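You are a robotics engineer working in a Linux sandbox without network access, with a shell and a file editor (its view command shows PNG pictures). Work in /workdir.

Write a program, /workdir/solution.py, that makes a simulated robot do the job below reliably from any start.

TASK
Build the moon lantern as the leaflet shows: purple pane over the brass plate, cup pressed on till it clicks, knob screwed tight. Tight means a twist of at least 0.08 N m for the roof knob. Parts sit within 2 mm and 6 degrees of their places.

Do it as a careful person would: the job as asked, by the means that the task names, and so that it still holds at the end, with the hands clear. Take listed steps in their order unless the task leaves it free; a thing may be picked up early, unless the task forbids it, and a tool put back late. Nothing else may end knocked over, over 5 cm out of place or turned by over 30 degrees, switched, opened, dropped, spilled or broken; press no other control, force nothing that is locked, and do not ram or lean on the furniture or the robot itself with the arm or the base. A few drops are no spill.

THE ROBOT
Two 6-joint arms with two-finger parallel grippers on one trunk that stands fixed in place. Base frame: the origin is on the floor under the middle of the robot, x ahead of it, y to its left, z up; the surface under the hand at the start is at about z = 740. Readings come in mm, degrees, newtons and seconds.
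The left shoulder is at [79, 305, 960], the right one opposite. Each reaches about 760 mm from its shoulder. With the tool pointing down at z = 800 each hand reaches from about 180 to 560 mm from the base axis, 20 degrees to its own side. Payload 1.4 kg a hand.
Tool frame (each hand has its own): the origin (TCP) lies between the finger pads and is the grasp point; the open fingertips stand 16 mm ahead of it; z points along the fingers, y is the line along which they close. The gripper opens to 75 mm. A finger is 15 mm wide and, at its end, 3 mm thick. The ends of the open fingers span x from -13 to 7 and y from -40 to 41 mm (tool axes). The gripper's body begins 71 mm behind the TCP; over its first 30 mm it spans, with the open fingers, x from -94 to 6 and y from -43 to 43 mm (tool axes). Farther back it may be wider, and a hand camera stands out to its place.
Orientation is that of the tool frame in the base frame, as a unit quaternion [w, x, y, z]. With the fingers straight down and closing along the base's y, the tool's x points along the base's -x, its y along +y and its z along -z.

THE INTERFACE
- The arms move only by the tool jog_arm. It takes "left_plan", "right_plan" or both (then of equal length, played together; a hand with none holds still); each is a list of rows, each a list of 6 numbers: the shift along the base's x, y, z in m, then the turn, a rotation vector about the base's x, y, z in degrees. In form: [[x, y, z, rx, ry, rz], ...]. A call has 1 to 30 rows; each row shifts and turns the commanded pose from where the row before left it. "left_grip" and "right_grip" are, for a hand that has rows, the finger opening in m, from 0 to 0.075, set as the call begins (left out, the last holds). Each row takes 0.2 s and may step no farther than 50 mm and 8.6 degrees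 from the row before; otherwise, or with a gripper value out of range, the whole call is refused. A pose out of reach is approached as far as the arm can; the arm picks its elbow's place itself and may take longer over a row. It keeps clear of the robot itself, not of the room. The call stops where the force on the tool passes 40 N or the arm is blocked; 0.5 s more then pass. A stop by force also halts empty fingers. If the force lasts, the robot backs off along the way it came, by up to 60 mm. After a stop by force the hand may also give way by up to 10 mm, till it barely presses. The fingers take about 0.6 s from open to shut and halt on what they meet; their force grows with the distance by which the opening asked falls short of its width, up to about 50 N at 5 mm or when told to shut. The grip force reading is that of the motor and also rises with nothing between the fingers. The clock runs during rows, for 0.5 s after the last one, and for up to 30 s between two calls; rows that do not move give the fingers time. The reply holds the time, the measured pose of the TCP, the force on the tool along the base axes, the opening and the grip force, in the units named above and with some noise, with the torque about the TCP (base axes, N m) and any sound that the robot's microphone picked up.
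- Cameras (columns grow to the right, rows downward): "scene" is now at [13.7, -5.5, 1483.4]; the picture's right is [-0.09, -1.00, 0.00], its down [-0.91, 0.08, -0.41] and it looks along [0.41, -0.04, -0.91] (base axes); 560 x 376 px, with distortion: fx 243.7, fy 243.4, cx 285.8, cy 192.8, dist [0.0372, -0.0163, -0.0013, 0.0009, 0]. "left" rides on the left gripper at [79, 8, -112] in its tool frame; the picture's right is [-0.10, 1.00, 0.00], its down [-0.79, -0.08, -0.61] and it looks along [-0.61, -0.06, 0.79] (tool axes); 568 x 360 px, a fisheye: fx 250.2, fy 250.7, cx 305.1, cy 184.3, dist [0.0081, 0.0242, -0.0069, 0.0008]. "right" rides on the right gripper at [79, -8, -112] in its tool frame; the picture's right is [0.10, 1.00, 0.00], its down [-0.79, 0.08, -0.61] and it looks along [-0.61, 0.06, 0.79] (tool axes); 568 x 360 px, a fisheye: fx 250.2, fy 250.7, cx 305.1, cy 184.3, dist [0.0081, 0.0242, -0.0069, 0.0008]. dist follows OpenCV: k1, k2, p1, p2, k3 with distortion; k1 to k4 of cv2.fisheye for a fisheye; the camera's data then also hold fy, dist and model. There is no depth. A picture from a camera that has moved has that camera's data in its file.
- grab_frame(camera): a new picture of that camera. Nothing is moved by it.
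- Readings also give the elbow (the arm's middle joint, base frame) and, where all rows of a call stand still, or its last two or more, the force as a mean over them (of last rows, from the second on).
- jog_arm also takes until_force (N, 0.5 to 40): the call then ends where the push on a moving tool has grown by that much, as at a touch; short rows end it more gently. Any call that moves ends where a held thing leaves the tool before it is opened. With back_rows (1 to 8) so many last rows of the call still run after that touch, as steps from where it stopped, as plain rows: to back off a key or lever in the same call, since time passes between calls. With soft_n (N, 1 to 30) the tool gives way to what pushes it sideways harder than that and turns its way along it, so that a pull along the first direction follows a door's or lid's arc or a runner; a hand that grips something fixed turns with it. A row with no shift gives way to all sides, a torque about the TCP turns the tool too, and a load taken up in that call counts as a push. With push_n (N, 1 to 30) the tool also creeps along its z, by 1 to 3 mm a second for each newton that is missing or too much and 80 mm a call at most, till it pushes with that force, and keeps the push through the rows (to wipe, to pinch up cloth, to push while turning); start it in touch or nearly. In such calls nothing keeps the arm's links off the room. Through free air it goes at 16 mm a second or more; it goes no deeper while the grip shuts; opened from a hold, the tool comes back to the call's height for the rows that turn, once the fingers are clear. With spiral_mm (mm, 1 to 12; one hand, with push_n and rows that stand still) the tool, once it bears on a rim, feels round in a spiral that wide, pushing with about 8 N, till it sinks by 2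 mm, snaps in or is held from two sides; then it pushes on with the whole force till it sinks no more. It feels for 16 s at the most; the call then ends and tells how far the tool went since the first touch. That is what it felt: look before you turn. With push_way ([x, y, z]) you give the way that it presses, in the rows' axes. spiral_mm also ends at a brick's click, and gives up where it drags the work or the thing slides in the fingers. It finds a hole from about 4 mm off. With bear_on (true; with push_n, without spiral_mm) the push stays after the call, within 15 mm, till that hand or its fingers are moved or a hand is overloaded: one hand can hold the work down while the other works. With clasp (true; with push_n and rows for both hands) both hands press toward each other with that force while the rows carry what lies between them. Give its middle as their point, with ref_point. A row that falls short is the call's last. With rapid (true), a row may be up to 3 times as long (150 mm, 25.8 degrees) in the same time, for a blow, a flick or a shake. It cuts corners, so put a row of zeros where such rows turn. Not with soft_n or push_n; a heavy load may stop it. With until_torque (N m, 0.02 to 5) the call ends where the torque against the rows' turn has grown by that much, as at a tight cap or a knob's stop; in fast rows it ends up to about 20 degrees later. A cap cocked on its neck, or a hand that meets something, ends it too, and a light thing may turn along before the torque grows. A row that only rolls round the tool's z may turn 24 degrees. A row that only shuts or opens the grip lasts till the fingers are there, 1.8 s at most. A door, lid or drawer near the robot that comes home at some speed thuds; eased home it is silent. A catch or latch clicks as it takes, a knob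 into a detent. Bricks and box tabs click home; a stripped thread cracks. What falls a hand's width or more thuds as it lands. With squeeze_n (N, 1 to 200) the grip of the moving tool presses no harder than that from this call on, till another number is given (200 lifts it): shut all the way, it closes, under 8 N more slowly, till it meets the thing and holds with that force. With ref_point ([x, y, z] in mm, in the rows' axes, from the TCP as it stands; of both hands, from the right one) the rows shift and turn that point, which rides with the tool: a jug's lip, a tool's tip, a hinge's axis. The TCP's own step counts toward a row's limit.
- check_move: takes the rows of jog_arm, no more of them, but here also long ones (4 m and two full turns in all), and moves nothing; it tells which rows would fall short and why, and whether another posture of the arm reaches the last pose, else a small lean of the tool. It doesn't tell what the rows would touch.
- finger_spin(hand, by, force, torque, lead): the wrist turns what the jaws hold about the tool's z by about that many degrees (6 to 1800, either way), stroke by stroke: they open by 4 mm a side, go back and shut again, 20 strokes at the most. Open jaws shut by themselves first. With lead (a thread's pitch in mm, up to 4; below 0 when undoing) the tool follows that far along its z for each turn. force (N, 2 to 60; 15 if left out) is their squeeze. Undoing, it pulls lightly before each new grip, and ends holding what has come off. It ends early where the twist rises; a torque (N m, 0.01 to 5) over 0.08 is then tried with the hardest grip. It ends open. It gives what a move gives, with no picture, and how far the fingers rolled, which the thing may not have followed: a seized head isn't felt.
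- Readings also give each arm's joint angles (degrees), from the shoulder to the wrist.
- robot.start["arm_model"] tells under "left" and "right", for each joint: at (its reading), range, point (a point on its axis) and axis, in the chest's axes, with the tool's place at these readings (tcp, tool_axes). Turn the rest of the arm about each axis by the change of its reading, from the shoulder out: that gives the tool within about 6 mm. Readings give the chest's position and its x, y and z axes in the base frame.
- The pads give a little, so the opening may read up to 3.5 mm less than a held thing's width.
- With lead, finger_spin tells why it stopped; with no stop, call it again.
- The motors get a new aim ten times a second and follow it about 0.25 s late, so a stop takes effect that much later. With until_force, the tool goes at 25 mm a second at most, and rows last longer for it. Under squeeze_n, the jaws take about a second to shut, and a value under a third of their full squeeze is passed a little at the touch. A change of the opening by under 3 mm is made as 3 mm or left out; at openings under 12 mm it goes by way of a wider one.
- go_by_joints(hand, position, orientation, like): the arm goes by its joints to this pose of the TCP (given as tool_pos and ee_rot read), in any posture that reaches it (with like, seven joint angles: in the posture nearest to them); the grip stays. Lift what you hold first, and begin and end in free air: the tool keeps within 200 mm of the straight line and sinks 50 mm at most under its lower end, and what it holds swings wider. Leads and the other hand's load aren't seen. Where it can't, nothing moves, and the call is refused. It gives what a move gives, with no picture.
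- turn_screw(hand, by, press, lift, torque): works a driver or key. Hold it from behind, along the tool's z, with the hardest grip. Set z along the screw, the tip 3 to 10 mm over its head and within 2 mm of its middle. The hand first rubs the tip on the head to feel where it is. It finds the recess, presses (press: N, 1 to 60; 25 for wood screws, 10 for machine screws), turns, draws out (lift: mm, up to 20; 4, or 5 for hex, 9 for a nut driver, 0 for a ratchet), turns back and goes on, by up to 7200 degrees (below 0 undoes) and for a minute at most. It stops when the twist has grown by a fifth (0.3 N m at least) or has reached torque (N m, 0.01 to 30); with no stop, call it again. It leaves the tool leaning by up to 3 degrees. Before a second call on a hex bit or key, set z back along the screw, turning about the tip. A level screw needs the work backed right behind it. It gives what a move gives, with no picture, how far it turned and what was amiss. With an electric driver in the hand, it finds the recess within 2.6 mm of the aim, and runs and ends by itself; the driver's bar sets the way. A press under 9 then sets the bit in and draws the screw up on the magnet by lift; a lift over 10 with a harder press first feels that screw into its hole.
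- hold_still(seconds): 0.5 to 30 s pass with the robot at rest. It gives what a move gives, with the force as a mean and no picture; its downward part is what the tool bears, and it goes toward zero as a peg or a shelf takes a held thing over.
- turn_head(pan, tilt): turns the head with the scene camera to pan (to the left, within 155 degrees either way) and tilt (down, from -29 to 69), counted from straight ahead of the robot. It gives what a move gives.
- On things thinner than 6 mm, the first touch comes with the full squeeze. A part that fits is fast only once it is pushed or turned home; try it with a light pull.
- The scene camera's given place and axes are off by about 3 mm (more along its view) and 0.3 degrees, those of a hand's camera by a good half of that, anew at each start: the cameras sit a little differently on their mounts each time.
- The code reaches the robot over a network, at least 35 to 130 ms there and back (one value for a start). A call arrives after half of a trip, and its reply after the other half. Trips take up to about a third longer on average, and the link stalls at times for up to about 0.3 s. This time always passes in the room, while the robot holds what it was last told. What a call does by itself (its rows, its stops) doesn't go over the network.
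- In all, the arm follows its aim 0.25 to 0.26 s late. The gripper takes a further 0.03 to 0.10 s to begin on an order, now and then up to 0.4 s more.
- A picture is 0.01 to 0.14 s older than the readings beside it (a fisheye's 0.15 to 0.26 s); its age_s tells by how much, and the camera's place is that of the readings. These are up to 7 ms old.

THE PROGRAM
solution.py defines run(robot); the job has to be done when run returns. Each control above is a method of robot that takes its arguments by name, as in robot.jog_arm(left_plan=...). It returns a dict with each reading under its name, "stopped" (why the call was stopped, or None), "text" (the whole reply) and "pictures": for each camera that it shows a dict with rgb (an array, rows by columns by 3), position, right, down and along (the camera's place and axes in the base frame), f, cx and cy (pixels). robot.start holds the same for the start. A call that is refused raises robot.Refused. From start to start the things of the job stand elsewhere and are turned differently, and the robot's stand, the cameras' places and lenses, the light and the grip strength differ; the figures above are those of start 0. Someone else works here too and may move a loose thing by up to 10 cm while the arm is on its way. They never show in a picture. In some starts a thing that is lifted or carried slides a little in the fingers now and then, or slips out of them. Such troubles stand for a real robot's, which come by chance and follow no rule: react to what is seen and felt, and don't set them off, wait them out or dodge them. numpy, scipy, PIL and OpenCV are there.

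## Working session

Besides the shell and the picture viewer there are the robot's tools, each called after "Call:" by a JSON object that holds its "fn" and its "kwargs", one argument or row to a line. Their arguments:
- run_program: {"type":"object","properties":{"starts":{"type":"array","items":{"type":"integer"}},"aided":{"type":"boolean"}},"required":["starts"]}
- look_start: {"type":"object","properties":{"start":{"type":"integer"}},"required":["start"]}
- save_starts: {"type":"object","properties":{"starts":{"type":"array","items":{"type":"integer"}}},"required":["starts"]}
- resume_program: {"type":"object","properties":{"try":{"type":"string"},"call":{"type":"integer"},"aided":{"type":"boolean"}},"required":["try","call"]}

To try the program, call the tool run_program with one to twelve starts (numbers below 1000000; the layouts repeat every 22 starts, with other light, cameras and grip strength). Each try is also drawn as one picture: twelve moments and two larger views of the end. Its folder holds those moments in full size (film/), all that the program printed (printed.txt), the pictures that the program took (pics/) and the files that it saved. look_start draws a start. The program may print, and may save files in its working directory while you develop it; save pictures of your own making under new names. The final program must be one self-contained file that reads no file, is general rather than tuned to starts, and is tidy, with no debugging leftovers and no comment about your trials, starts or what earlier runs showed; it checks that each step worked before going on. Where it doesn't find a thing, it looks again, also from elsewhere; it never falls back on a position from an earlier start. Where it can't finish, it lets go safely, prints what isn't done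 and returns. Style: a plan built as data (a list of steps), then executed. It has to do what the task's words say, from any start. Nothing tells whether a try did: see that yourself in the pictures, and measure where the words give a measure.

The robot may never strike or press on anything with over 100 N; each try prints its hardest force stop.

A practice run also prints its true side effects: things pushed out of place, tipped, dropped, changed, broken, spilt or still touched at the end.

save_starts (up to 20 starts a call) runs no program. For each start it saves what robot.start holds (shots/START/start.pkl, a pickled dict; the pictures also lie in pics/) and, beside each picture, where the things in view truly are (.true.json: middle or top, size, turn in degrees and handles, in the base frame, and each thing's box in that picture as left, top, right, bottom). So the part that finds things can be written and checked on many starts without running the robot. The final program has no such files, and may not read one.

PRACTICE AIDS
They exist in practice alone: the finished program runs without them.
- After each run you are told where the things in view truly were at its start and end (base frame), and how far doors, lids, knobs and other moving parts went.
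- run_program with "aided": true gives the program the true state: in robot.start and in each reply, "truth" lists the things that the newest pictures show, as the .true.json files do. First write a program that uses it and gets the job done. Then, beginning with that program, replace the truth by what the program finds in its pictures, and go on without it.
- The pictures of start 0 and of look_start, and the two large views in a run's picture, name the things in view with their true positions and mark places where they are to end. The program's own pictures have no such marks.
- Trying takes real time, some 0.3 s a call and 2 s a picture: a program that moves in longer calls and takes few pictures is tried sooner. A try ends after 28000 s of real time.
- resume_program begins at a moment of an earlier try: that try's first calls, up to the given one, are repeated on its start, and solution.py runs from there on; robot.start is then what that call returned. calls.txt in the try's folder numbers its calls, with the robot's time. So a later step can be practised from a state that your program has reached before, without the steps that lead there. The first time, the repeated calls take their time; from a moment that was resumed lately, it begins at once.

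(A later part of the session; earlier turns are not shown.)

```bash
cd /workdir; cat kin.py explib.py; cat vis0.py vis1.py; cat a6.py
```

```text
import numpy as np
from scipy.spatial.transform import Rotation as Rot
def rotv(w):
    t=np.linalg.norm(w)
    if t<1e-12: return np.eye(3)
    k=np.asarray(w)/t; K=np.array([[0,-k[2],k[1]],[k[2],0,-k[0]],[-k[1],k[0],0]])
    return np.eye(3)+np.sin(t)*K+(1-np.cos(t))*K@K
def logv(R): return Rot.from_matrix(R).as_rotvec()
J=[0,1,3,4,5,6]
class Arm:
    def __init__(s,start,h):
        m=start['arm_model'][h]; C=np.array(start['chest axes']).T; c=np.array(start['chest position'])
        s.at=np.radians(np.array(m['at'])[J]); s.lim=np.radians(np.array(m['range'])[J])
        s.pt=np.array(m['point'])[J]@C.T+c; a=np.array(m['axis'])[J]@C.T; s.ax=a/np.linalg.norm(a,axis=1)[:,None]
        s.p0=C@np.array(m['tcp'])+c; u,_,v=np.linalg.svd(C@np.array(m['tool_axes']).T); s.R0=u@v
    def fk(s,q,jac=False):
        R=np.eye(3); t=np.zeros(3); A=[];P=[]
        for i in range(6):
            A.append(R@s.ax[i]); P.append(R@s.pt[i]+t)
            Q=rotv(s.ax[i]*(q[i]-s.at[i])); t=t+R@(s.pt[i]-Q@s.pt[i]); R=R@Q
        p=R@s.p0+t
        if jac:
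            A=np.array(A);P=np.array(P)
            return p,R@s.R0,np.vstack([np.cross(A,p-P).T,A.T]),P
        return p,R@s.R0
    def ik(s,p,R,q,n=60):
        q=np.array(q,float)
        for _ in range(n):
            p1,R1,Jm,_=s.fk(q,True); e=np.r_[p-p1,200*logv(R@R1.T)]; Jm[3:]*=200
            if np.linalg.norm(e)<.01: break
            d=np.linalg.solve(Jm.T@Jm+25*np.eye(6),Jm.T@e); d*=min(1,.4/np.abs(d).max())
            q=np.clip(q+d,s.lim[:,0],s.lim[:,1])
        return q,np.linalg.norm(e)
import time, pickle, cv2
DOWN=np.diag([-1.,1,-1])
def q2R(q): return Rot.from_quat([q[1],q[2],q[3],q[0]]).as_matrix()
def Rz(d): return Rot.from_euler('z',d,degrees=True).as_matrix()
def Ry(d): return Rot.from_euler('y',d,degrees=True).as_matrix()
def Rx(d): return Rot.from_euler('x',d,degrees=True).as_matrix()
class X:
    def __init__(s,robot):
        s.r=robot; s.last=robot.start; s.log=[('start',dict(robot.start),None)]
        s.A={h:Arm(robot.start,h) for h in('left','right')}
        s.cmd={h:(np.array(s.last[h+'_tool_pos']),q2R(s.last[h+'_ee_rot'])) for h in('left','right')}
    def q(s,h): return np.radians(np.array(s.last[h+'_joint angles'])[J])
    def note(s,tag,r):
        s.last=dict(s.last,**r)
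        s.log.append((tag,dict(s.last,pictures=r.get('pictures',{})),{h:(s.cmd[h][0].copy(),s.cmd[h][1].copy()) for h in s.cmd}))
    def go(s,h,p,R,grip=None,step=40,rest=2,**kw):
        q,e=s.A[h].ik(np.array(p,float),R,s.q(h),100)
        if e>1: print('unreachable',h,p,round(e)); return None
        p0,R0=s.cmd[h]; d=np.array(p,float)-p0; w=Rot.from_matrix(R@R0.T).as_rotvec(degrees=True)
        n=int(max(1,np.ceil(np.linalg.norm(d)/step),np.ceil(np.linalg.norm(w)/8)))
        rows=[list(np.r_[d/n/1000,w/n])]*n+[[0]*6]*rest
        if grip is not None: kw[h+'_grip']=grip/1000
        r=s.r.jog_arm(**{h+'_plan':rows},**kw)
        s.cmd[h]=(np.array(p,float),R); s.note('go '+h,r)
        extra=[l for l in r['text'].split('\n') if not l.startswith(('left','right','chest','head','time'))]
        print(len(s.log),h,np.round(p),'q-qc',np.round(np.degrees(s.q(h)-q),1),'F',r[h+'_contact_force'],'w',r[h+'_width'],r[h+'_gripper_force'],r['stopped'],extra)
        if r['stopped']: s.cmd[h]=(np.array(r[h+'_tool_pos']),q2R(r[h+'_ee_rot']))
        return r
    def look(s,h,target,dist,R,px=(0,-.25)):
        "put the hand's camera so that it sees target at that distance"
        sg=1 if h=='left' else -1
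        c=np.array([79,8*sg,-112.]); al=np.array([-.61,-.06*sg,.79]); dn=np.array([-.79,-.08*sg,-.61]); rt=np.cross(dn,al)
        v=al+px[0]*rt+px[1]*dn; v/=np.linalg.norm(v)
        if s.go(h,np.array(target)-R@(c+dist*v),R): return s.grab(h)
    def grab(s,c):
        r=s.r.grab_frame(camera=c); s.note('grab '+c,r); print(len(s.log),'grab',c); return r
    def save(s): pickle.dump(s.log,open('log.pkl','wb'))
    def fine(s,h,p,R,n=2):
        for i in range(n):
            e=np.array(p)-s.last[h+'_tool_pos']; w=logv(R@q2R(s.last[h+'_ee_rot']).T)
            s.go(h,s.cmd[h][0]+e,rotv(w)@s.cmd[h][1],rest=0)
    def grip(s,h,w,**kw): return s.go(h,*s.cmd[h],grip=w,rest=4,**kw)
    def gj(s,h,p,R):
        q=Rot.from_matrix(R).as_quat()
        try: r=s.r.go_by_joints(hand=h,position=[float(v) for v in p],orientation=[q[3],q[0],q[1],q[2]])
        except s.r.Refused as e: print('refused',e); return
        s.cmd[h]=(np.array(p,float),R); s.note('gj',r); print('gj',r[h+'_tool_pos'],r[h+'_joint angles'],r['stopped'])
import numpy as np, cv2, pickle
from kin import *
from scipy.optimize import least_squares
def T(R=None,p=None):
    M=np.eye(4)
    if R is not None: M[:3,:3]=R
    if p is not None: M[:3,3]=p
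    return M
def Rz(d): return rotv([0,0,np.radians(d)])
def q2R(q): return Rot.from_quat([q[1],q[2],q[3],q[0]]).as_matrix()
def ap(M,P): return np.asarray(P,float)@M[:3,:3].T+M[:3,3]
inv=np.linalg.inv
class Pic:
    def __init__(s,d):
        s.rgb=d['rgb']; s.f=np.array([d['f'],d.get('fy',d['f'])]); s.c=np.array([d['cx'],d['cy']]); s.k=np.array(d['dist']); s.fish=d['model']=='fisheye'
        u,_,v=np.linalg.svd(np.array([d['right'],d['down'],d['along']]).T); s.T=T(u@v,d['position'])
        s.im=s.rgb.astype(np.float32)
    def proj(s,P):
        r=np.hypot(P[...,0],P[...,1])+1e-9; k=s.k
        if s.fish:
            t=np.arctan2(r,P[...,2]); t2=t*t
            return P[...,:2]*(t*(1+t2*(k[0]+t2*(k[1]+t2*(k[2]+t2*k[3]))))/r)[...,None]*s.f+s.c
        x=P[...,0]/P[...,2];y=P[...,1]/P[...,2];r2=x*x+y*y;g=1+r2*(k[0]+r2*(k[1]+r2*k[4]))
        return np.stack([x*g+2*k[2]*x*y+k[3]*(r2+2*x*x),y*g+k[2]*(r2+2*y*y)+2*k[3]*x*y],-1)*s.f+s.c
    def ray(s,uv):
        uv=np.asarray(uv,float).reshape(-1,1,2); K=np.array([[s.f[0],0,s.c[0]],[0,s.f[1],s.c[1]],[0,0,1]])
        x=(cv2.fisheye.undistortPoints(uv,K,s.k) if s.fish else cv2.undistortPoints(uv,K,s.k))[:,0]
        x=np.c_[x,np.ones(len(x))]; return x/np.linalg.norm(x,axis=1)[:,None]
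    def at(s,uv,im=None):
        uv=uv.astype(np.float32); return cv2.remap(s.im if im is None else im,uv[...,0],uv[...,1],cv2.INTER_CUBIC)
def loop(P):
    P=np.array(P,float); return [(P[i],P[(i+1)%len(P)]) for i in range(len(P))]
def sq(a,z,c=(0,0),b=None):
    b=a if b is None else b
    return [[c[0]+i*a/2,c[1]+j*b/2,z] for i,j in((1,1),(-1,1),(-1,-1),(1,-1))]
def samples(E,step=3):
    P=[];D=[]
    for a,b in E:
        L=np.linalg.norm(b-a); n=max(1,int(L/step)); t=(np.arange(n)+.5)/n
        t=t[(t*L>1.5)&((1-t)*L>1.5)] if L>5 else t
        P+=list(a+t[:,None]*(b-a)); D+=[(b-a)/L]*len(t)
    return np.array(P),np.array(D)
def search(pic,M,P,D,rad):
    u=pic.proj(ap(M,P)); t=pic.proj(ap(M,P+.1*D))-u; t/=np.linalg.norm(t,axis=1)[:,None]; n=t[:,::-1]*[1,-1]
    o=np.arange(-rad-1,rad+1.01,.5)
    pr=sum(pic.at(u[:,None]+o[None,:,None]*n[:,None]+k*t[:,None]) for k in(-1,0,1))/3
    g=np.linalg.norm(pr[:,2:]-pr[:,:-2],axis=2); o=o[1:-1]
    i=1+np.argmax((g*np.exp(-.5*(o/rad)**2))[:,1:-1],1); r=np.arange(len(i)); a,b,c=g[r,i-1],g[r,i],g[r,i+1]
    d=o[i]+.25*np.clip((a-c)/np.minimum(a-2*b+c,-1e-6),-2,2)
    ok=(u>3).all(1)&(u<np.array(pic.rgb.shape[1::-1])-4).all(1)&(b>4)&(b>=a)&(b>=c)
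    return u+d[:,None]*n,n,ok,b
def fit6(pic,M,P,D,rads=(8,5,3,2,2),mask=None):
    for rad in rads:
        m,n,ok,b=search(pic,M,P,D,rad)
        if mask is not None: ok&=pic.at(m[None],mask)[0]<.5
        f=lambda x:((pic.proj(ap(M@T(rotv(x[3:]/100),x[:3]),P[ok]))-m[ok])*n[ok]).sum(1)
        r=least_squares(f,np.zeros(6),loss='cauchy',f_scale=rad/6); x=r.x; M=M@T(rotv(x[3:]/100),x[:3])
    return M,np.median(np.abs(r.fun)),(np.abs(r.fun)<.5).sum()/len(P)
def coarse(pic,M,P,D,mask=None,rng=40):
    im=cv2.GaussianBlur(pic.im,(0,0),1.2); gx=cv2.Sobel(im,-1,1,0)/8; gy=cv2.Sobel(im,-1,0,1)/8
    if mask is not None: gx*=1-mask[...,None]; gy*=1-mask[...,None]
    best=(-1,)
    for roll in (-4,-2,0,2,4):
      Pc=ap(M,P); ax=Pc.mean(0)/np.linalg.norm(Pc.mean(0)); M0=T(rotv(ax*np.radians(roll)))@M
      for a in np.arange(-7,7.1,.6):
        for b in np.arange(-7,7.1,.6):
            M1=T(rotv(np.radians([a,b,0])))@M0; u=pic.proj(ap(M1,P[::3])); t=pic.proj(ap(M1,P[::3]+.1*D[::3]))-u; t/=np.linalg.norm(t,axis=1)[:,None]
            g=np.linalg.norm(pic.at(u[None],gx)[0]*t[:,1:]-pic.at(u[None],gy)[0]*t[:,:1],axis=1); sc=np.minimum(g,20).sum()
            if sc>best[0]: best=(sc,M1)
    return best[1]
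def rect(pic,M,z,half=80,s=6):
    g=np.arange(-half,half,1/s); X,Y=np.meshgrid(g,-g)
    return np.clip(pic.at(pic.proj(ap(M,np.stack([X,Y,X*0+z],-1)))),0,255).astype(np.uint8)
def gridded(im,half,s,step=10):
    im=im.copy()
    for v in range(-half//step*step,half+1,step):
        k=int((v+half)*s); im[k:k+1,:12]=255; im[:12,k:k+1]=255; cv2.putText(im,str(v),(k-8,24),0,.35,(255,255,0))
        for w in range(-half//step*step,half+1,step): cv2.circle(im,(k,int((w+half)*s)),1,(0,255,255),-1)
    return im
def save(n,im): cv2.imwrite('v/'+n+'.png',np.ascontiguousarray(im[...,::-1]))
exec(open('/workdir/src/a_geom.py').read())
import pickle
from vis0 import Pic,save,q2R,search,rect as rectify,gridded
from scipy.optimize import least_squares
def visible(pic,M,S,occ=()):
    eye=inv(M)[:3,3]; v=unit(eye-S.points); f1=(S.n1*v).sum(1); f2=(S.n2*v).sum(1)
    ok=np.where(S.sharp,(f1>0)|(f2>0),f1*f2<0); i=np.flatnonzero(ok)
    i=i[S.hit(eye,S.points[i],-0.15)[0]>1]
    for Mo,So in occ: i=i[So.hit(inv(Mo)[:3,3],apply(inv(Mo)@M,S.points[i]),1.)[0]>1]
    u=pic.proj(apply(M,S.points[i])); t=unit(pic.proj(apply(M,S.points[i]+.1*S.along[i]))-u)
    d=u[None]-u[:,None]; al=np.abs((d*t[:,None]).sum(2)); ac=np.abs(d[...,0]*t[:,None,1]-d[...,1]*t[:,None,0])
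    d3=S.points[i][None]-S.points[i][:,None]; off=norm(np.cross(d3,S.along[i][:,None]),axis=2)
    near=(al<2.5)&(np.abs(t@t.T)>.8)&(off>.8)
    return i,np.where(near,ac,99).min(1),(f1*f2<0)[i]
def draw(pic,items,s=3,box=None):
    im=cv2.resize(pic.rgb,None,fx=s,fy=s,interpolation=cv2.INTER_CUBIC); U=[]
    im=(255*(im/255.)**.7).astype(np.uint8)
    for M,S in items:
        i,_,_=visible(pic,M,S); u=(pic.proj(apply(M,S.points[i]))+.5)*s-.5; U.append(u)
        for p in u: cv2.circle(im,tuple(np.round(p*16).astype(int)),12,(255,0,255),-1,cv2.LINE_AA,4)
    if box is None:
        U=np.vstack(U); c=(U.min(0)+U.max(0))/2; return cv2.getRectSubPix(im,(500,500),tuple(map(float,c)))
    return im[box[1]*s:box[3]*s,box[0]*s:box[2]*s]
def bundle(build,par,free,views,rads=(3,2,2,1.5),prior=None,gap=2.2):
    """views: [pic,M,mask]; fits poses and named dimensions"""
    par=dict(par); nf=len(free)
    for rad in rads:
        S=build(**par).done(); dP=[]
        for k in free:
            S2=build(**dict(par,**{k:par[k]+.05})); a,b=(np.array([e[j] for e in S2.edges])[S.edge] for j in(0,1))
            dP.append((a+S.part[:,None]*(b-a)-S.points)/.05)
        dP=np.array(dP).reshape(nf,len(S.points),3); ms=[]
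        for pic,M,mask in views:
            i,g,sil=visible(pic,M,S); i=i[g>gap]
            m,n,ok,b=search(pic,M,S.points[i],S.along[i],rad); ok&=b>6
            if mask is not None: ok&=pic.at(m[None],mask)[0]<.5
            ms.append((i[ok],m[ok],n[ok]))
        x=np.zeros(nf+6*len(views))
        for it in range(6):
            H=np.eye(len(x))*1e-4; H[:nf,:nf]+=np.eye(nf)*.05; gr=np.zeros(len(x)); res=[]
            for v,((pic,M,_),(i,m,n)) in enumerate(zip(views,ms)):
                sl=slice(nf+6*v,nf+6*v+6); M=M@twist(x[sl]); P=S.points[i]+np.einsum('k,kij->ij',x[:nf],dP[:,i])
                f=lambda P:((pic.proj(apply(M,P))-m)*n).sum(1); r=f(P); g=np.stack([(f(P+e*.01)-r)/.01 for e in np.eye(3)],1)
                Jm=np.zeros((len(r),len(x))); Jm[:,:nf]=np.einsum('kij,ij->ik',dP[:,i],g); Jm[:,sl]=np.c_[g,np.cross(P,g)]
                w=1/(1+(r/(rad/5))**2); H+=Jm.T@(Jm*w[:,None]); gr+=Jm.T@(w*r); res.append(r)
                if prior is not None:
                    e=untwist(inv(prior[v][0])@M); W=.05/prior[v][1]**2; H[sl,sl]+=np.diag(W); gr[sl]+=W*e
            x-=np.linalg.solve(H,gr)
        for k,d in zip(free,x): par[k]+=d
        for v,vw in enumerate(views): vw[1]=vw[1]@twist(x[nf+6*v:nf+6*v+6])
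    sd=np.sqrt(np.diag(inv(H))[:nf])*.3
    print({k:(round(par[k],2),round(s,2)) for k,s in zip(free,sd)},'med res',np.round([np.median(np.abs(r)) for r in res],2))
    return par
from vis1 import *
from vis0 import coarse
import sys
L={k:pickle.load(open(f'runs/00{k}_start0/log.pkl','rb')) for k in(3,4,5)}
_,masks=pickle.load(open('a1.pkl','rb'))
def pics(k): 
    out=[]
    for t,r,c in L[k]:
        if t.startswith('grab'):
            h=t[5:]; p=Pic(r['pictures'][h]); p.h=h; p.r=r; out.append(p)
    return out
PI={k:pics(k) for k in L}
def lin(p): p.im=(510*(p.rgb/255)**2.2).astype(np.float32)
def mk(build,par,W,ps,sd=(3,3,3,1,1,1),usemask=True,rads=(5,3,3)):
    S=build(**par).done(); views=[]; pr=[]
    for p in ps:
        C=p.T.copy(); e={'left':([-4,-2,-4],[-.5,-1,1.6]),'right':([4,-4,0],[-1.7,1.7,-.6])}[p.h]
        C[:3,3]+=e[0]; C[:3,:3]=rot(np.radians(e[1]))@C[:3,:3]
        M=inv(C)@W; i,g,_=visible(p,M,S); p.im=p.rgb.astype(np.float32); mk_=masks[p.h] if usemask else None
        best=(-1,)
        im=cv2.GaussianBlur(p.im,(0,0),1); gx=cv2.Sobel(im,-1,1,0)/8; gy=cv2.Sobel(im,-1,0,1)/8
        if usemask: gx*=1-mk_[...,None]; gy*=1-mk_[...,None]
        u=p.proj(apply(M,S.points[i])); t=unit(p.proj(apply(M,S.points[i]+.1*S.along[i]))-u)
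        for a in np.arange(-2.4,2.5,.2):
            for b in np.arange(-2.4,2.5,.2):
                M1=turn(a,b,0)@M; u=p.proj(apply(M1,S.points[i])); sc=np.minimum(norm(p.at(u[None],gx)[0]*t[:,1:]-p.at(u[None],gy)[0]*t[:,:1],axis=1),15).sum()
                if sc>best[0]: best=(sc,M1)
        lin(p); views.append([p,best[1],mk_]); pr.append((best[1],spread(*sd)))
    bundle(build,par,[],views,rads=rads,prior=pr); return views,pr
def roof(a=112,z0=6,z1=9,b=28,z2=42,c=28,z3=58,d=6,z4=67,sp=58):
    S=Shape().body(rect(a,a,z0),rect(a,a,z1),rect(b,b,z2)).body(rect(c,c,z2),rect(c,c,z3)).body(circle(d,z3),circle(d,z4)).body(rect(sp,sp,0),rect(sp,sp,z0)); return S
def crown(a=120,b=60,h=12,s=45,d=8):
    S=Shape().outline(rect(a,a,0),rect(a,a,h)).outline(rect(b,b,0),rect(b,b,h),hole=True)
    for k in range(4):
        S.solid(*[apply(turn(z=90*k),rect(a,(a-b)/2,z,0,(a+b)/4)) for z in(0,h)]); S.outline(apply(turn(z=90*k),circle(d,h,s,s)))
    return S
def post(a=20,g=5.5,e=5.5,h=100,d=6.5,t=12,z0=-12,z1=110,d1=4,z2=107.5):
    r=a/2; ring=np.array([[r,r],[g/2,r],[g/2,r-e],[-g/2,r-e],[-g/2,r],[-r,r],[-r,-r],[r,-r],[r,-g/2],[r-e,-g/2],[r-e,g/2],[r,g/2]])
    S=Shape().solid(rect(a,a,0),rect(a,a,h)).outline(*[np.c_[ring,np.full(12,z)] for z in(0,h)])
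    return S.body(circle(d,h),circle(d,z2),circle(d1,z1)).body(rect(t,t,z0),rect(t,t,0))
def posts(**k):
    S=Shape().body(rect(250,56,0),rect(250,56,20)); P=post(**k)
    for i in range(4):
        M=shift(-90+60*i,0,20)@turn(z=90*(i%2))
        for c in P.corners: S.solid(apply(M,c))
        S.edges+=[(apply(M,a),apply(M,b),M[:3,:3]@n1,M[:3,:3]@n2,s) for a,b,n1,n2,s in P.edges]
    return S
def cup(a=44,b=38,h=20,f=9): return Shape().body(circle(a,0),circle(a,h)).outline(circle(b,h))
def candle(a=36.5,h=44,f=9,z=52): return Shape().body(circle(a,0),circle(a,h)).body(circle(4,h),circle(f,z),circle(1,62))
def panes(w=79,t=3.5,h=98,sp=56,o=2,a=104,b=216,hh=24,tl=2.2):
    S=Shape().body(rect(a,b,0),rect(a,b,hh)); P=Shape().body(rect(w,t,0),rect(w,t,h))
    for i in range(4):
        M=shift(0,(i-1.5)*sp+o*0,8)@turn(x=-tl)@shift(0,o-2)
        for c in P.corners: S.solid(apply(M,c))
        S.edges+=[(apply(M,a),apply(M,b),M[:3,:3]@n1,M[:3,:3]@n2,s) for a,b,n1,n2,s in P.edges]
    return S
import inspect
def dflt(f): return {k:v.default for k,v in inspect.signature(f).parameters.items() if v.default is not inspect._empty}
if __name__=='__main__':
  ims=[]
  for name,f,par,W,ps,free in [
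   ('roof',roof,dflt(roof),shift(402,-220,740)@turn(z=-86),PI[3][4:7]+PI[5][10:12]+PI[4][0:6],['z1','b','z2','c','z3','d','z4']),
   ('crown',crown,dflt(crown),shift(277,168,740)@turn(z=-95),[PI[3][12],PI[3][13],PI[5][20]]+PI[4][15:19],['b','h','s','d']),
   ('posts',posts,dflt(post),shift(443,239,740)@turn(z=-91),PI[3][9:12]+[PI[5][25]],['a','g','e','h','d']),
   ('cup',cup,dflt(cup),shift(250,-261,740),PI[3][7:9]+PI[5][5:7],['b','h']),
   ('candle',candle,dflt(candle),shift(309,343,740),PI[3][12:14]+PI[5][15:17],['h','f','z']),
   ('panes',panes,dflt(panes),shift(359,-388,740)@turn(z=-105),PI[3][6:9]+[PI[5][10]],['t','h','sp','o','tl','a','hh'])]:
    print(name); views,pr=mk(f,par,W,ps); par=bundle(f,par,free,views,prior=pr,gap=1.8); S=f(**par).done()
    ims.append(draw(views[{'roof':2,'cup':2,'candle':2,'panes':2}.get(name,0)][0],[(views[{'roof':2,'cup':2,'candle':2,'panes':2}.get(name,0)][1],S)],{'cup':6,'candle':6,'posts':2,'panes':2}.get(name,3)))
  save('a',np.vstack([np.hstack(ims[:3]),np.hstack(ims[3:])]))
```

View /workdir/start0/pics/000_scene.png

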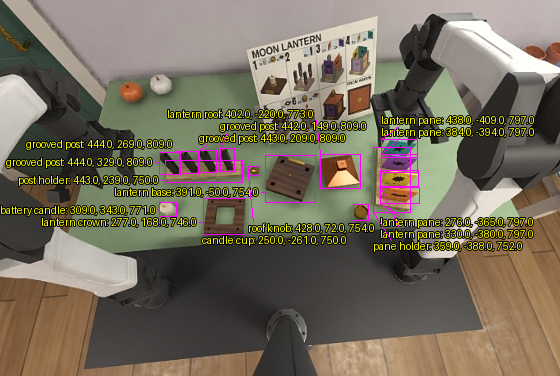

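```bash
cd /workdir; ls v runs/005_start0/pics runs/003_start0/pics runs/004_start0/pics; cat shots/0/pics/000_scene.true.json | head -c 3500; cat solution.py | tail -60; cat mont.py
```

```text
runs/003_start0/pics:
000_left.json
000_left.png
000_right.json
000_right.png
000_scene.json
000_scene.png
002_right.json
002_right.png
004_right.json
004_right.png
007_right.json
007_right.png
009_right.json
009_right.png
011_right.json
011_right.png
014_right.json
014_right.png
017_right.json
017_right.png
020_right.json
020_right.png
023_right.json
023_right.png
026_left.json
026_left.png
028_left.json
028_left.png
031_left.json
031_left.png
036_left.json
036_left.png
039_left.json
039_left.png

runs/004_start0/pics:
000_left.json
000_left.png
000_right.json
000_right.png
000_scene.json
000_scene.png
003_right.json
003_right.png
006_right.json
006_right.png
008_right.json
008_right.png
010_right.json
010_right.png
013_right.json
013_right.png
015_right.json
015_right.png
017_right.json
017_right.png
020_right.json
020_right.png
022_right.json
022_right.png
025_right.json
025_right.png
027_right.json
027_right.png
029_right.json
029_right.png
032_right.json
032_right.png
034_right.json
034_right.png
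039_left.json
039_left.png
041_left.json
041_left.png
044_left.json
044_left.png
046_left.json
046_left.png
048_left.json
048_left.png
051_left.json
051_left.png
053_left.json
053_left.png
055_left.json
055_left.png
058_left.json
058_left.png
107_right.json
107_right.png
110_right.json
110_right.png
112_right.json
112_right.png
114_right.json
114_right.png

runs/005_start0/pics:
000_left.json
000_left.png
000_right.json
000_right.png
000_scene.json
000_scene.png
007_left.json
007_left.png
012_left.json
012_left.png
014_left.json
014_left.png
017_left.json
017_left.png
023_right.json
023_right.png
042_right.json
042_right.png
047_right.json
047_right.png
049_right.json
049_right.png
052_right.json
052_right.png
058_left.json
058_left.png
077_right.json
077_right.png
081_right.json
081_right.png
084_right.json
084_right.png
086_right.json
086_right.png
092_left.json
092_left.png
110_left.json
110_left.png
115_left.json
115_left.png
117_left.json
117_left.png
120_left.json
120_left.png
126_right.json
126_right.png
143_left.json
143_left.png
147_left.json
147_left.png
150_left.json
150_left.png
152_left.json
152_left.png
158_right.json
158_right.png
175_left.json
175_left.png
179_left.json
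179_left.png
181_left.json
181_left.png
183_left.json
183_left.png
189_right.json
189_right.png

v:
a.png
b.png
m0.png
m1.png
m2.png
m3.png
{"time_s": 0.0, "things": [{"name": "lantern base", "centre": [391.0, -50.0, 754.0], "size": [132.0, 132.0, 28.0], "yaw": 65.0, "tilt": 0, "foot_top_z": [740.0, 768.0], "box": [265, 155, 315, 202]}, {"name": "battery candle", "centre": [309.0, 343.0, 771.0], "size": [37.0, 37.0, 62.0], "yaw": -12.0, "tilt": 0, "foot_top_z": [740.0, 802.0], "box": [159, 202, 176, 216]}, {"name": "grooved post", "centre": [444.0, 329.0, 809.0], "size": [20.0, 20.0, 122.0], "yaw": -91.0, "tilt": 0, "foot_top_z": [748.0, 870.0], "box": [159, 152, 180, 174]}, {"name": "grooved post", "centre": [444.0, 269.0, 809.0], "size": [20.0, 20.0, 122.0], "yaw": -1.0, "tilt": 0, "foot_top_z": [748.0, 870.0], "box": [179, 151, 198, 173]}, {"name": "grooved post", "centre": [443.0, 209.0, 809.0], "size": [20.0, 20.0, 122.0], "yaw": -91.0, "tilt": 0, "foot_top_z": [748.0, 870.0], "box": [199, 150, 216, 172]}, {"name": "grooved post", "centre": [442.0, 149.0, 809.0], "size": [20.0, 20.0, 122.0], "yaw": -1.0, "tilt": 0, "foot_top_z": [748.0, 870.0], "box": [220, 148, 234, 171]}, {"name": "lantern pane", "centre": [384.0, -394.0, 797.0], "size": [79.0, 4.0, 98.0], "yaw": -105.0, "tilt": 2, "foot_top_z": [748.0, 846.0], "box": [381, 154, 417, 172]}, {"name": "lantern pane", "centre": [276.0, -365.0, 797.0], "size": [79.0, 4.0, 98.0], "yaw": -105.0, "tilt": 3, "foot_top_z": [748.0, 846.0], "box": [380, 187, 419, 203]}, {"name": "lantern pane", "centre": [438.0, -409.0, 797.0], "size": [79.0, 4.0, 98.0], "yaw": -105.0, "tilt": 2, "foot_top_z": [748.0, 846.0], "box": [381, 139, 417, 157]}, {"name": "lantern pane", "centre": [330.0, -380.0, 797.0], "size": [79.0, 4.0, 98.0], "yaw":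 -105.0, "tilt": 2, "foot_top_z": [748.0, 846.0], "box": [380, 170, 418, 186]}, {"name": "lantern crown", "centre": [277.0, 168.0, 746.0], "size": [120.0, 120.0, 12.0], "yaw": -95.0, "tilt": 0, "foot_top_z": [740.0, 752.0], "box": [203, 198, 245, 234]}, {"name": "lantern roof", "centre": [402.0, -220.0, 773.0], "size": [112.0, 112.0, 67.0], "yaw": -86.0, "tilt": 0, "foot_top_z": [740.0, 807.0], "box": [320, 154, 360, 188]}, {"name": "candle cup", "centre": [250.0, -261.0, 750.0], "size": [44.0, 44.0, 20.0], "yaw": 2.0, "tilt": 0, "foot_top_z": [740.0, 760.0], "box": [353, 204, 368, 220]}, {"name": "roof knob", "centre": [428.0, 72.0, 754.0], "size": [28.0, 28.0, 35.0], "yaw": 83.0, "tilt": 90, "foot_top_z": [740.0, 768.0], "box": [248, 166, 259, 175]}, {"name": "pane holder", "centre": [359.0, -388.0, 752.0], "size": [104.0, 216.0, 24.0], "yaw": -105.0, "tilt": 0, "foot_top_z": [740.0, 764.0], "box": [373, 147, 410, 212]}, {"name": "post holder", "centre": [443.0, 239.0, 750.0], "size": [250.0, 56.0, 20.0], "yaw": -91.0, "tilt": 0, "foot_top_z": [740.0, 760.0], "box": [165, 160, 242, 182]}]}        s.log.append((tag,dict(s.last,pictures=r.get('pictures',{})),{h:(s.cmd[h][0].copy(),s.cmd[h][1].copy()) for h in s.cmd}))
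    def go(s,h,p,R,grip=None,step=40,rest=2,**kw):
        q,e=s.A[h].ik(np.array(p,float),R,s.q(h),100)
        if e>1: print('unreachable',h,p,round(e)); return None
        p0,R0=s.cmd[h]; d=np.array(p,float)-p0; w=Rot.from_matrix(R@R0.T).as_rotvec(degrees=True)
        n=int(max(1,np.ceil(np.linalg.norm(d)/step),np.ceil(np.linalg.norm(w)/8)))
        rows=[list(np.r_[d/n/1000,w/n])]*n+[[0]*6]*rest
        if grip is not None: kw[h+'_grip']=grip/1000
        r=s.r.jog_arm(**{h+'_plan':rows},**kw)
        s.cmd[h]=(np.array(p,float),R); s.note('go '+h,r)
        extra=[l for l in r['text'].split('\n') if not l.startswith(('left','right','chest','head','time'))]
        print(len(s.log),h,np.round(p),'q-qc',np.round(np.degrees(s.q(h)-q),1),'F',r[h+'_contact_force'],'w',r[h+'_width'],r[h+'_gripper_force'],r['stopped'],extra)
        if r['stopped']: s.cmd[h]=(np.array(r[h+'_tool_pos']),q2R(r[h+'_ee_rot']))
        return r
    def look(s,h,target,dist,R,px=(0,-.25)):
        "put the hand's camera so that it sees target at that distance"
        sg=1 if h=='left' else -1
        c=np.array([79,8*sg,-112.]); al=np.array([-.61,-.06*sg,.79]); dn=np.array([-.79,-.08*sg,-.61]); rt=np.cross(dn,al)
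        v=al+px[0]*rt+px[1]*dn; v/=np.linalg.norm(v)
        if s.go(h,np.array(target)-R@(c+dist*v),R): return s.grab(h)
    def grab(s,c):
        r=s.r.grab_frame(camera=c); s.note('grab '+c,r); print(len(s.log),'grab',c); return r
    def save(s): pickle.dump(s.log,open('log.pkl','wb'))
    def fine(s,h,p,R,n=2):
        for i in range(n):
            e=np.array(p)-s.last[h+'_tool_pos']; w=logv(R@q2R(s.last[h+'_ee_rot']).T)
            s.go(h,s.cmd[h][0]+e,rotv(w)@s.cmd[h][1],rest=0)
    def grip(s,h,w,**kw): return s.go(h,*s.cmd[h],grip=w,rest=4,**kw)
    def gj(s,h,p,R):
        q=Rot.from_matrix(R).as_quat()
        try: r=s.r.go_by_joints(hand=h,position=[float(v) for v in p],orientation=[q[3],q[0],q[1],q[2]])
        except s.r.Refused as e: print('refused',e); return
        s.cmd[h]=(np.array(p,float),R); s.note('gj',r); print('gj',r[h+'_tool_pos'],r[h+'_joint angles'],r['stopped'])
def run(robot):
    x=X(robot)
    try: main(x)
    finally: x.save()
def show(x,h,p,yaw,name,depth,w=75,views=(0,1,2)):
    o='left' if h=='right' else 'right'; sg=1 if h=='left' else -1
    R=Rz(yaw)@DOWN; p=np.array(p,float); up=np.r_[p[:2],930]
    print('=====',name)
    x.go(h,up,R,grip=w); x.go(h,p+[0,0,45],R); x.fine(h,p+[0,0,45],R); x.grab(h); x.go(h,x.cmd[h][0]-[0,0,42],R,step=10); x.fine(h,p,R); x.grab(h)
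    c=x.cmd[h]; x.grip(h,0,squeeze_n=30); x.grab(h); x.go(h,up,R,step=20); x.grab(h)
    hp=np.array([370,sg*(depth+10),980.]); Rh=Rx(-sg*70)@Rz(-sg*0)@DOWN
    x.go(h,[350,sg*200,980],DOWN); x.go(h,hp,Rh)
    tg=hp+Rh[:,2]*depth
    x.go(o,[330,-sg*260,980],DOWN)
    x.look(o,tg,215,Rx(sg*50)@Rz(0)@DOWN,px=(0,-.15))
    x.look(o,tg,200,Rx(sg*85)@Ry(20)@DOWN,px=(0,-.15))
    x.go(o,[330,-sg*260,980],DOWN)
    x.go(h,[350,sg*200,980],DOWN); x.go(h,up,R); x.go(h,c[0]+[0,0,25],R); x.fine(h,p+[0,0,22],R); x.go(h,x.cmd[h][0]-[0,0,21],R,step=5)
    x.grip(h,w); x.go(h,up,R,step=20); x.go(h,[330,sg*260,980],DOWN)
def main(x):
    x.go('right',[330,-260,980],DOWN)
    show(x,'left',[428,72,757],-7,'knob',10,50)
    show(x,'right',[250,-261,758],2,'cup',10)
    show(x,'right',[402,-220,796],4,'roof',50)
    show(x,'left',[309,343,778],0,'candle',35)
    show(x,'left',[277+3.8,168+44,758],-5,'crown',10,60)
    show(x,'left',[444,329,845],-1,'post',90,50)
import sys,cv2,numpy as np
# mont.py out scale cols files...
o,s,c=sys.argv[1],float(sys.argv[2]),int(sys.argv[3])
ims=[]
for f in sys.argv[4:]:
    i=cv2.imread(f); i=cv2.resize(i,(int(568*s),int(360*s)),interpolation=cv2.INTER_CUBIC if s>1 else cv2.INTER_AREA)
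    cv2.putText(i,f.split('/')[-1][:-4],(5,18),0,0.6,(0,255,255),2); ims.append(i)
while len(ims)%c: ims.append(ims[0]*0)
cv2.imwrite(o,np.vstack([np.hstack(ims[i:i+c]) for i in range(0,len(ims),c)]))
```

```bash
cd /workdir; P=runs/005_start0/pics; python mont.py v/a.png 0.9 3 $P/007_left.png $P/017_left.png $P/023_right.png $P/042_right.png $P/052_right.png $P/058_left.png $P/077_right.png $P/086_right.png $P/092_left.png $P/120_left.png $P/152_left.png $P/183_left.png; P=runs/003_start0/pics; python mont.py v/b.png 0.9 3 $P/002_right.png $P/004_right.png $P/007_right.png $P/009_right.png $P/011_right.png $P/014_right.png $P/017_right.png $P/020_right.png $P/023_right.png $P/026_left.png $P/028_left.png $P/031_left.png
```

```text
(no output)
```

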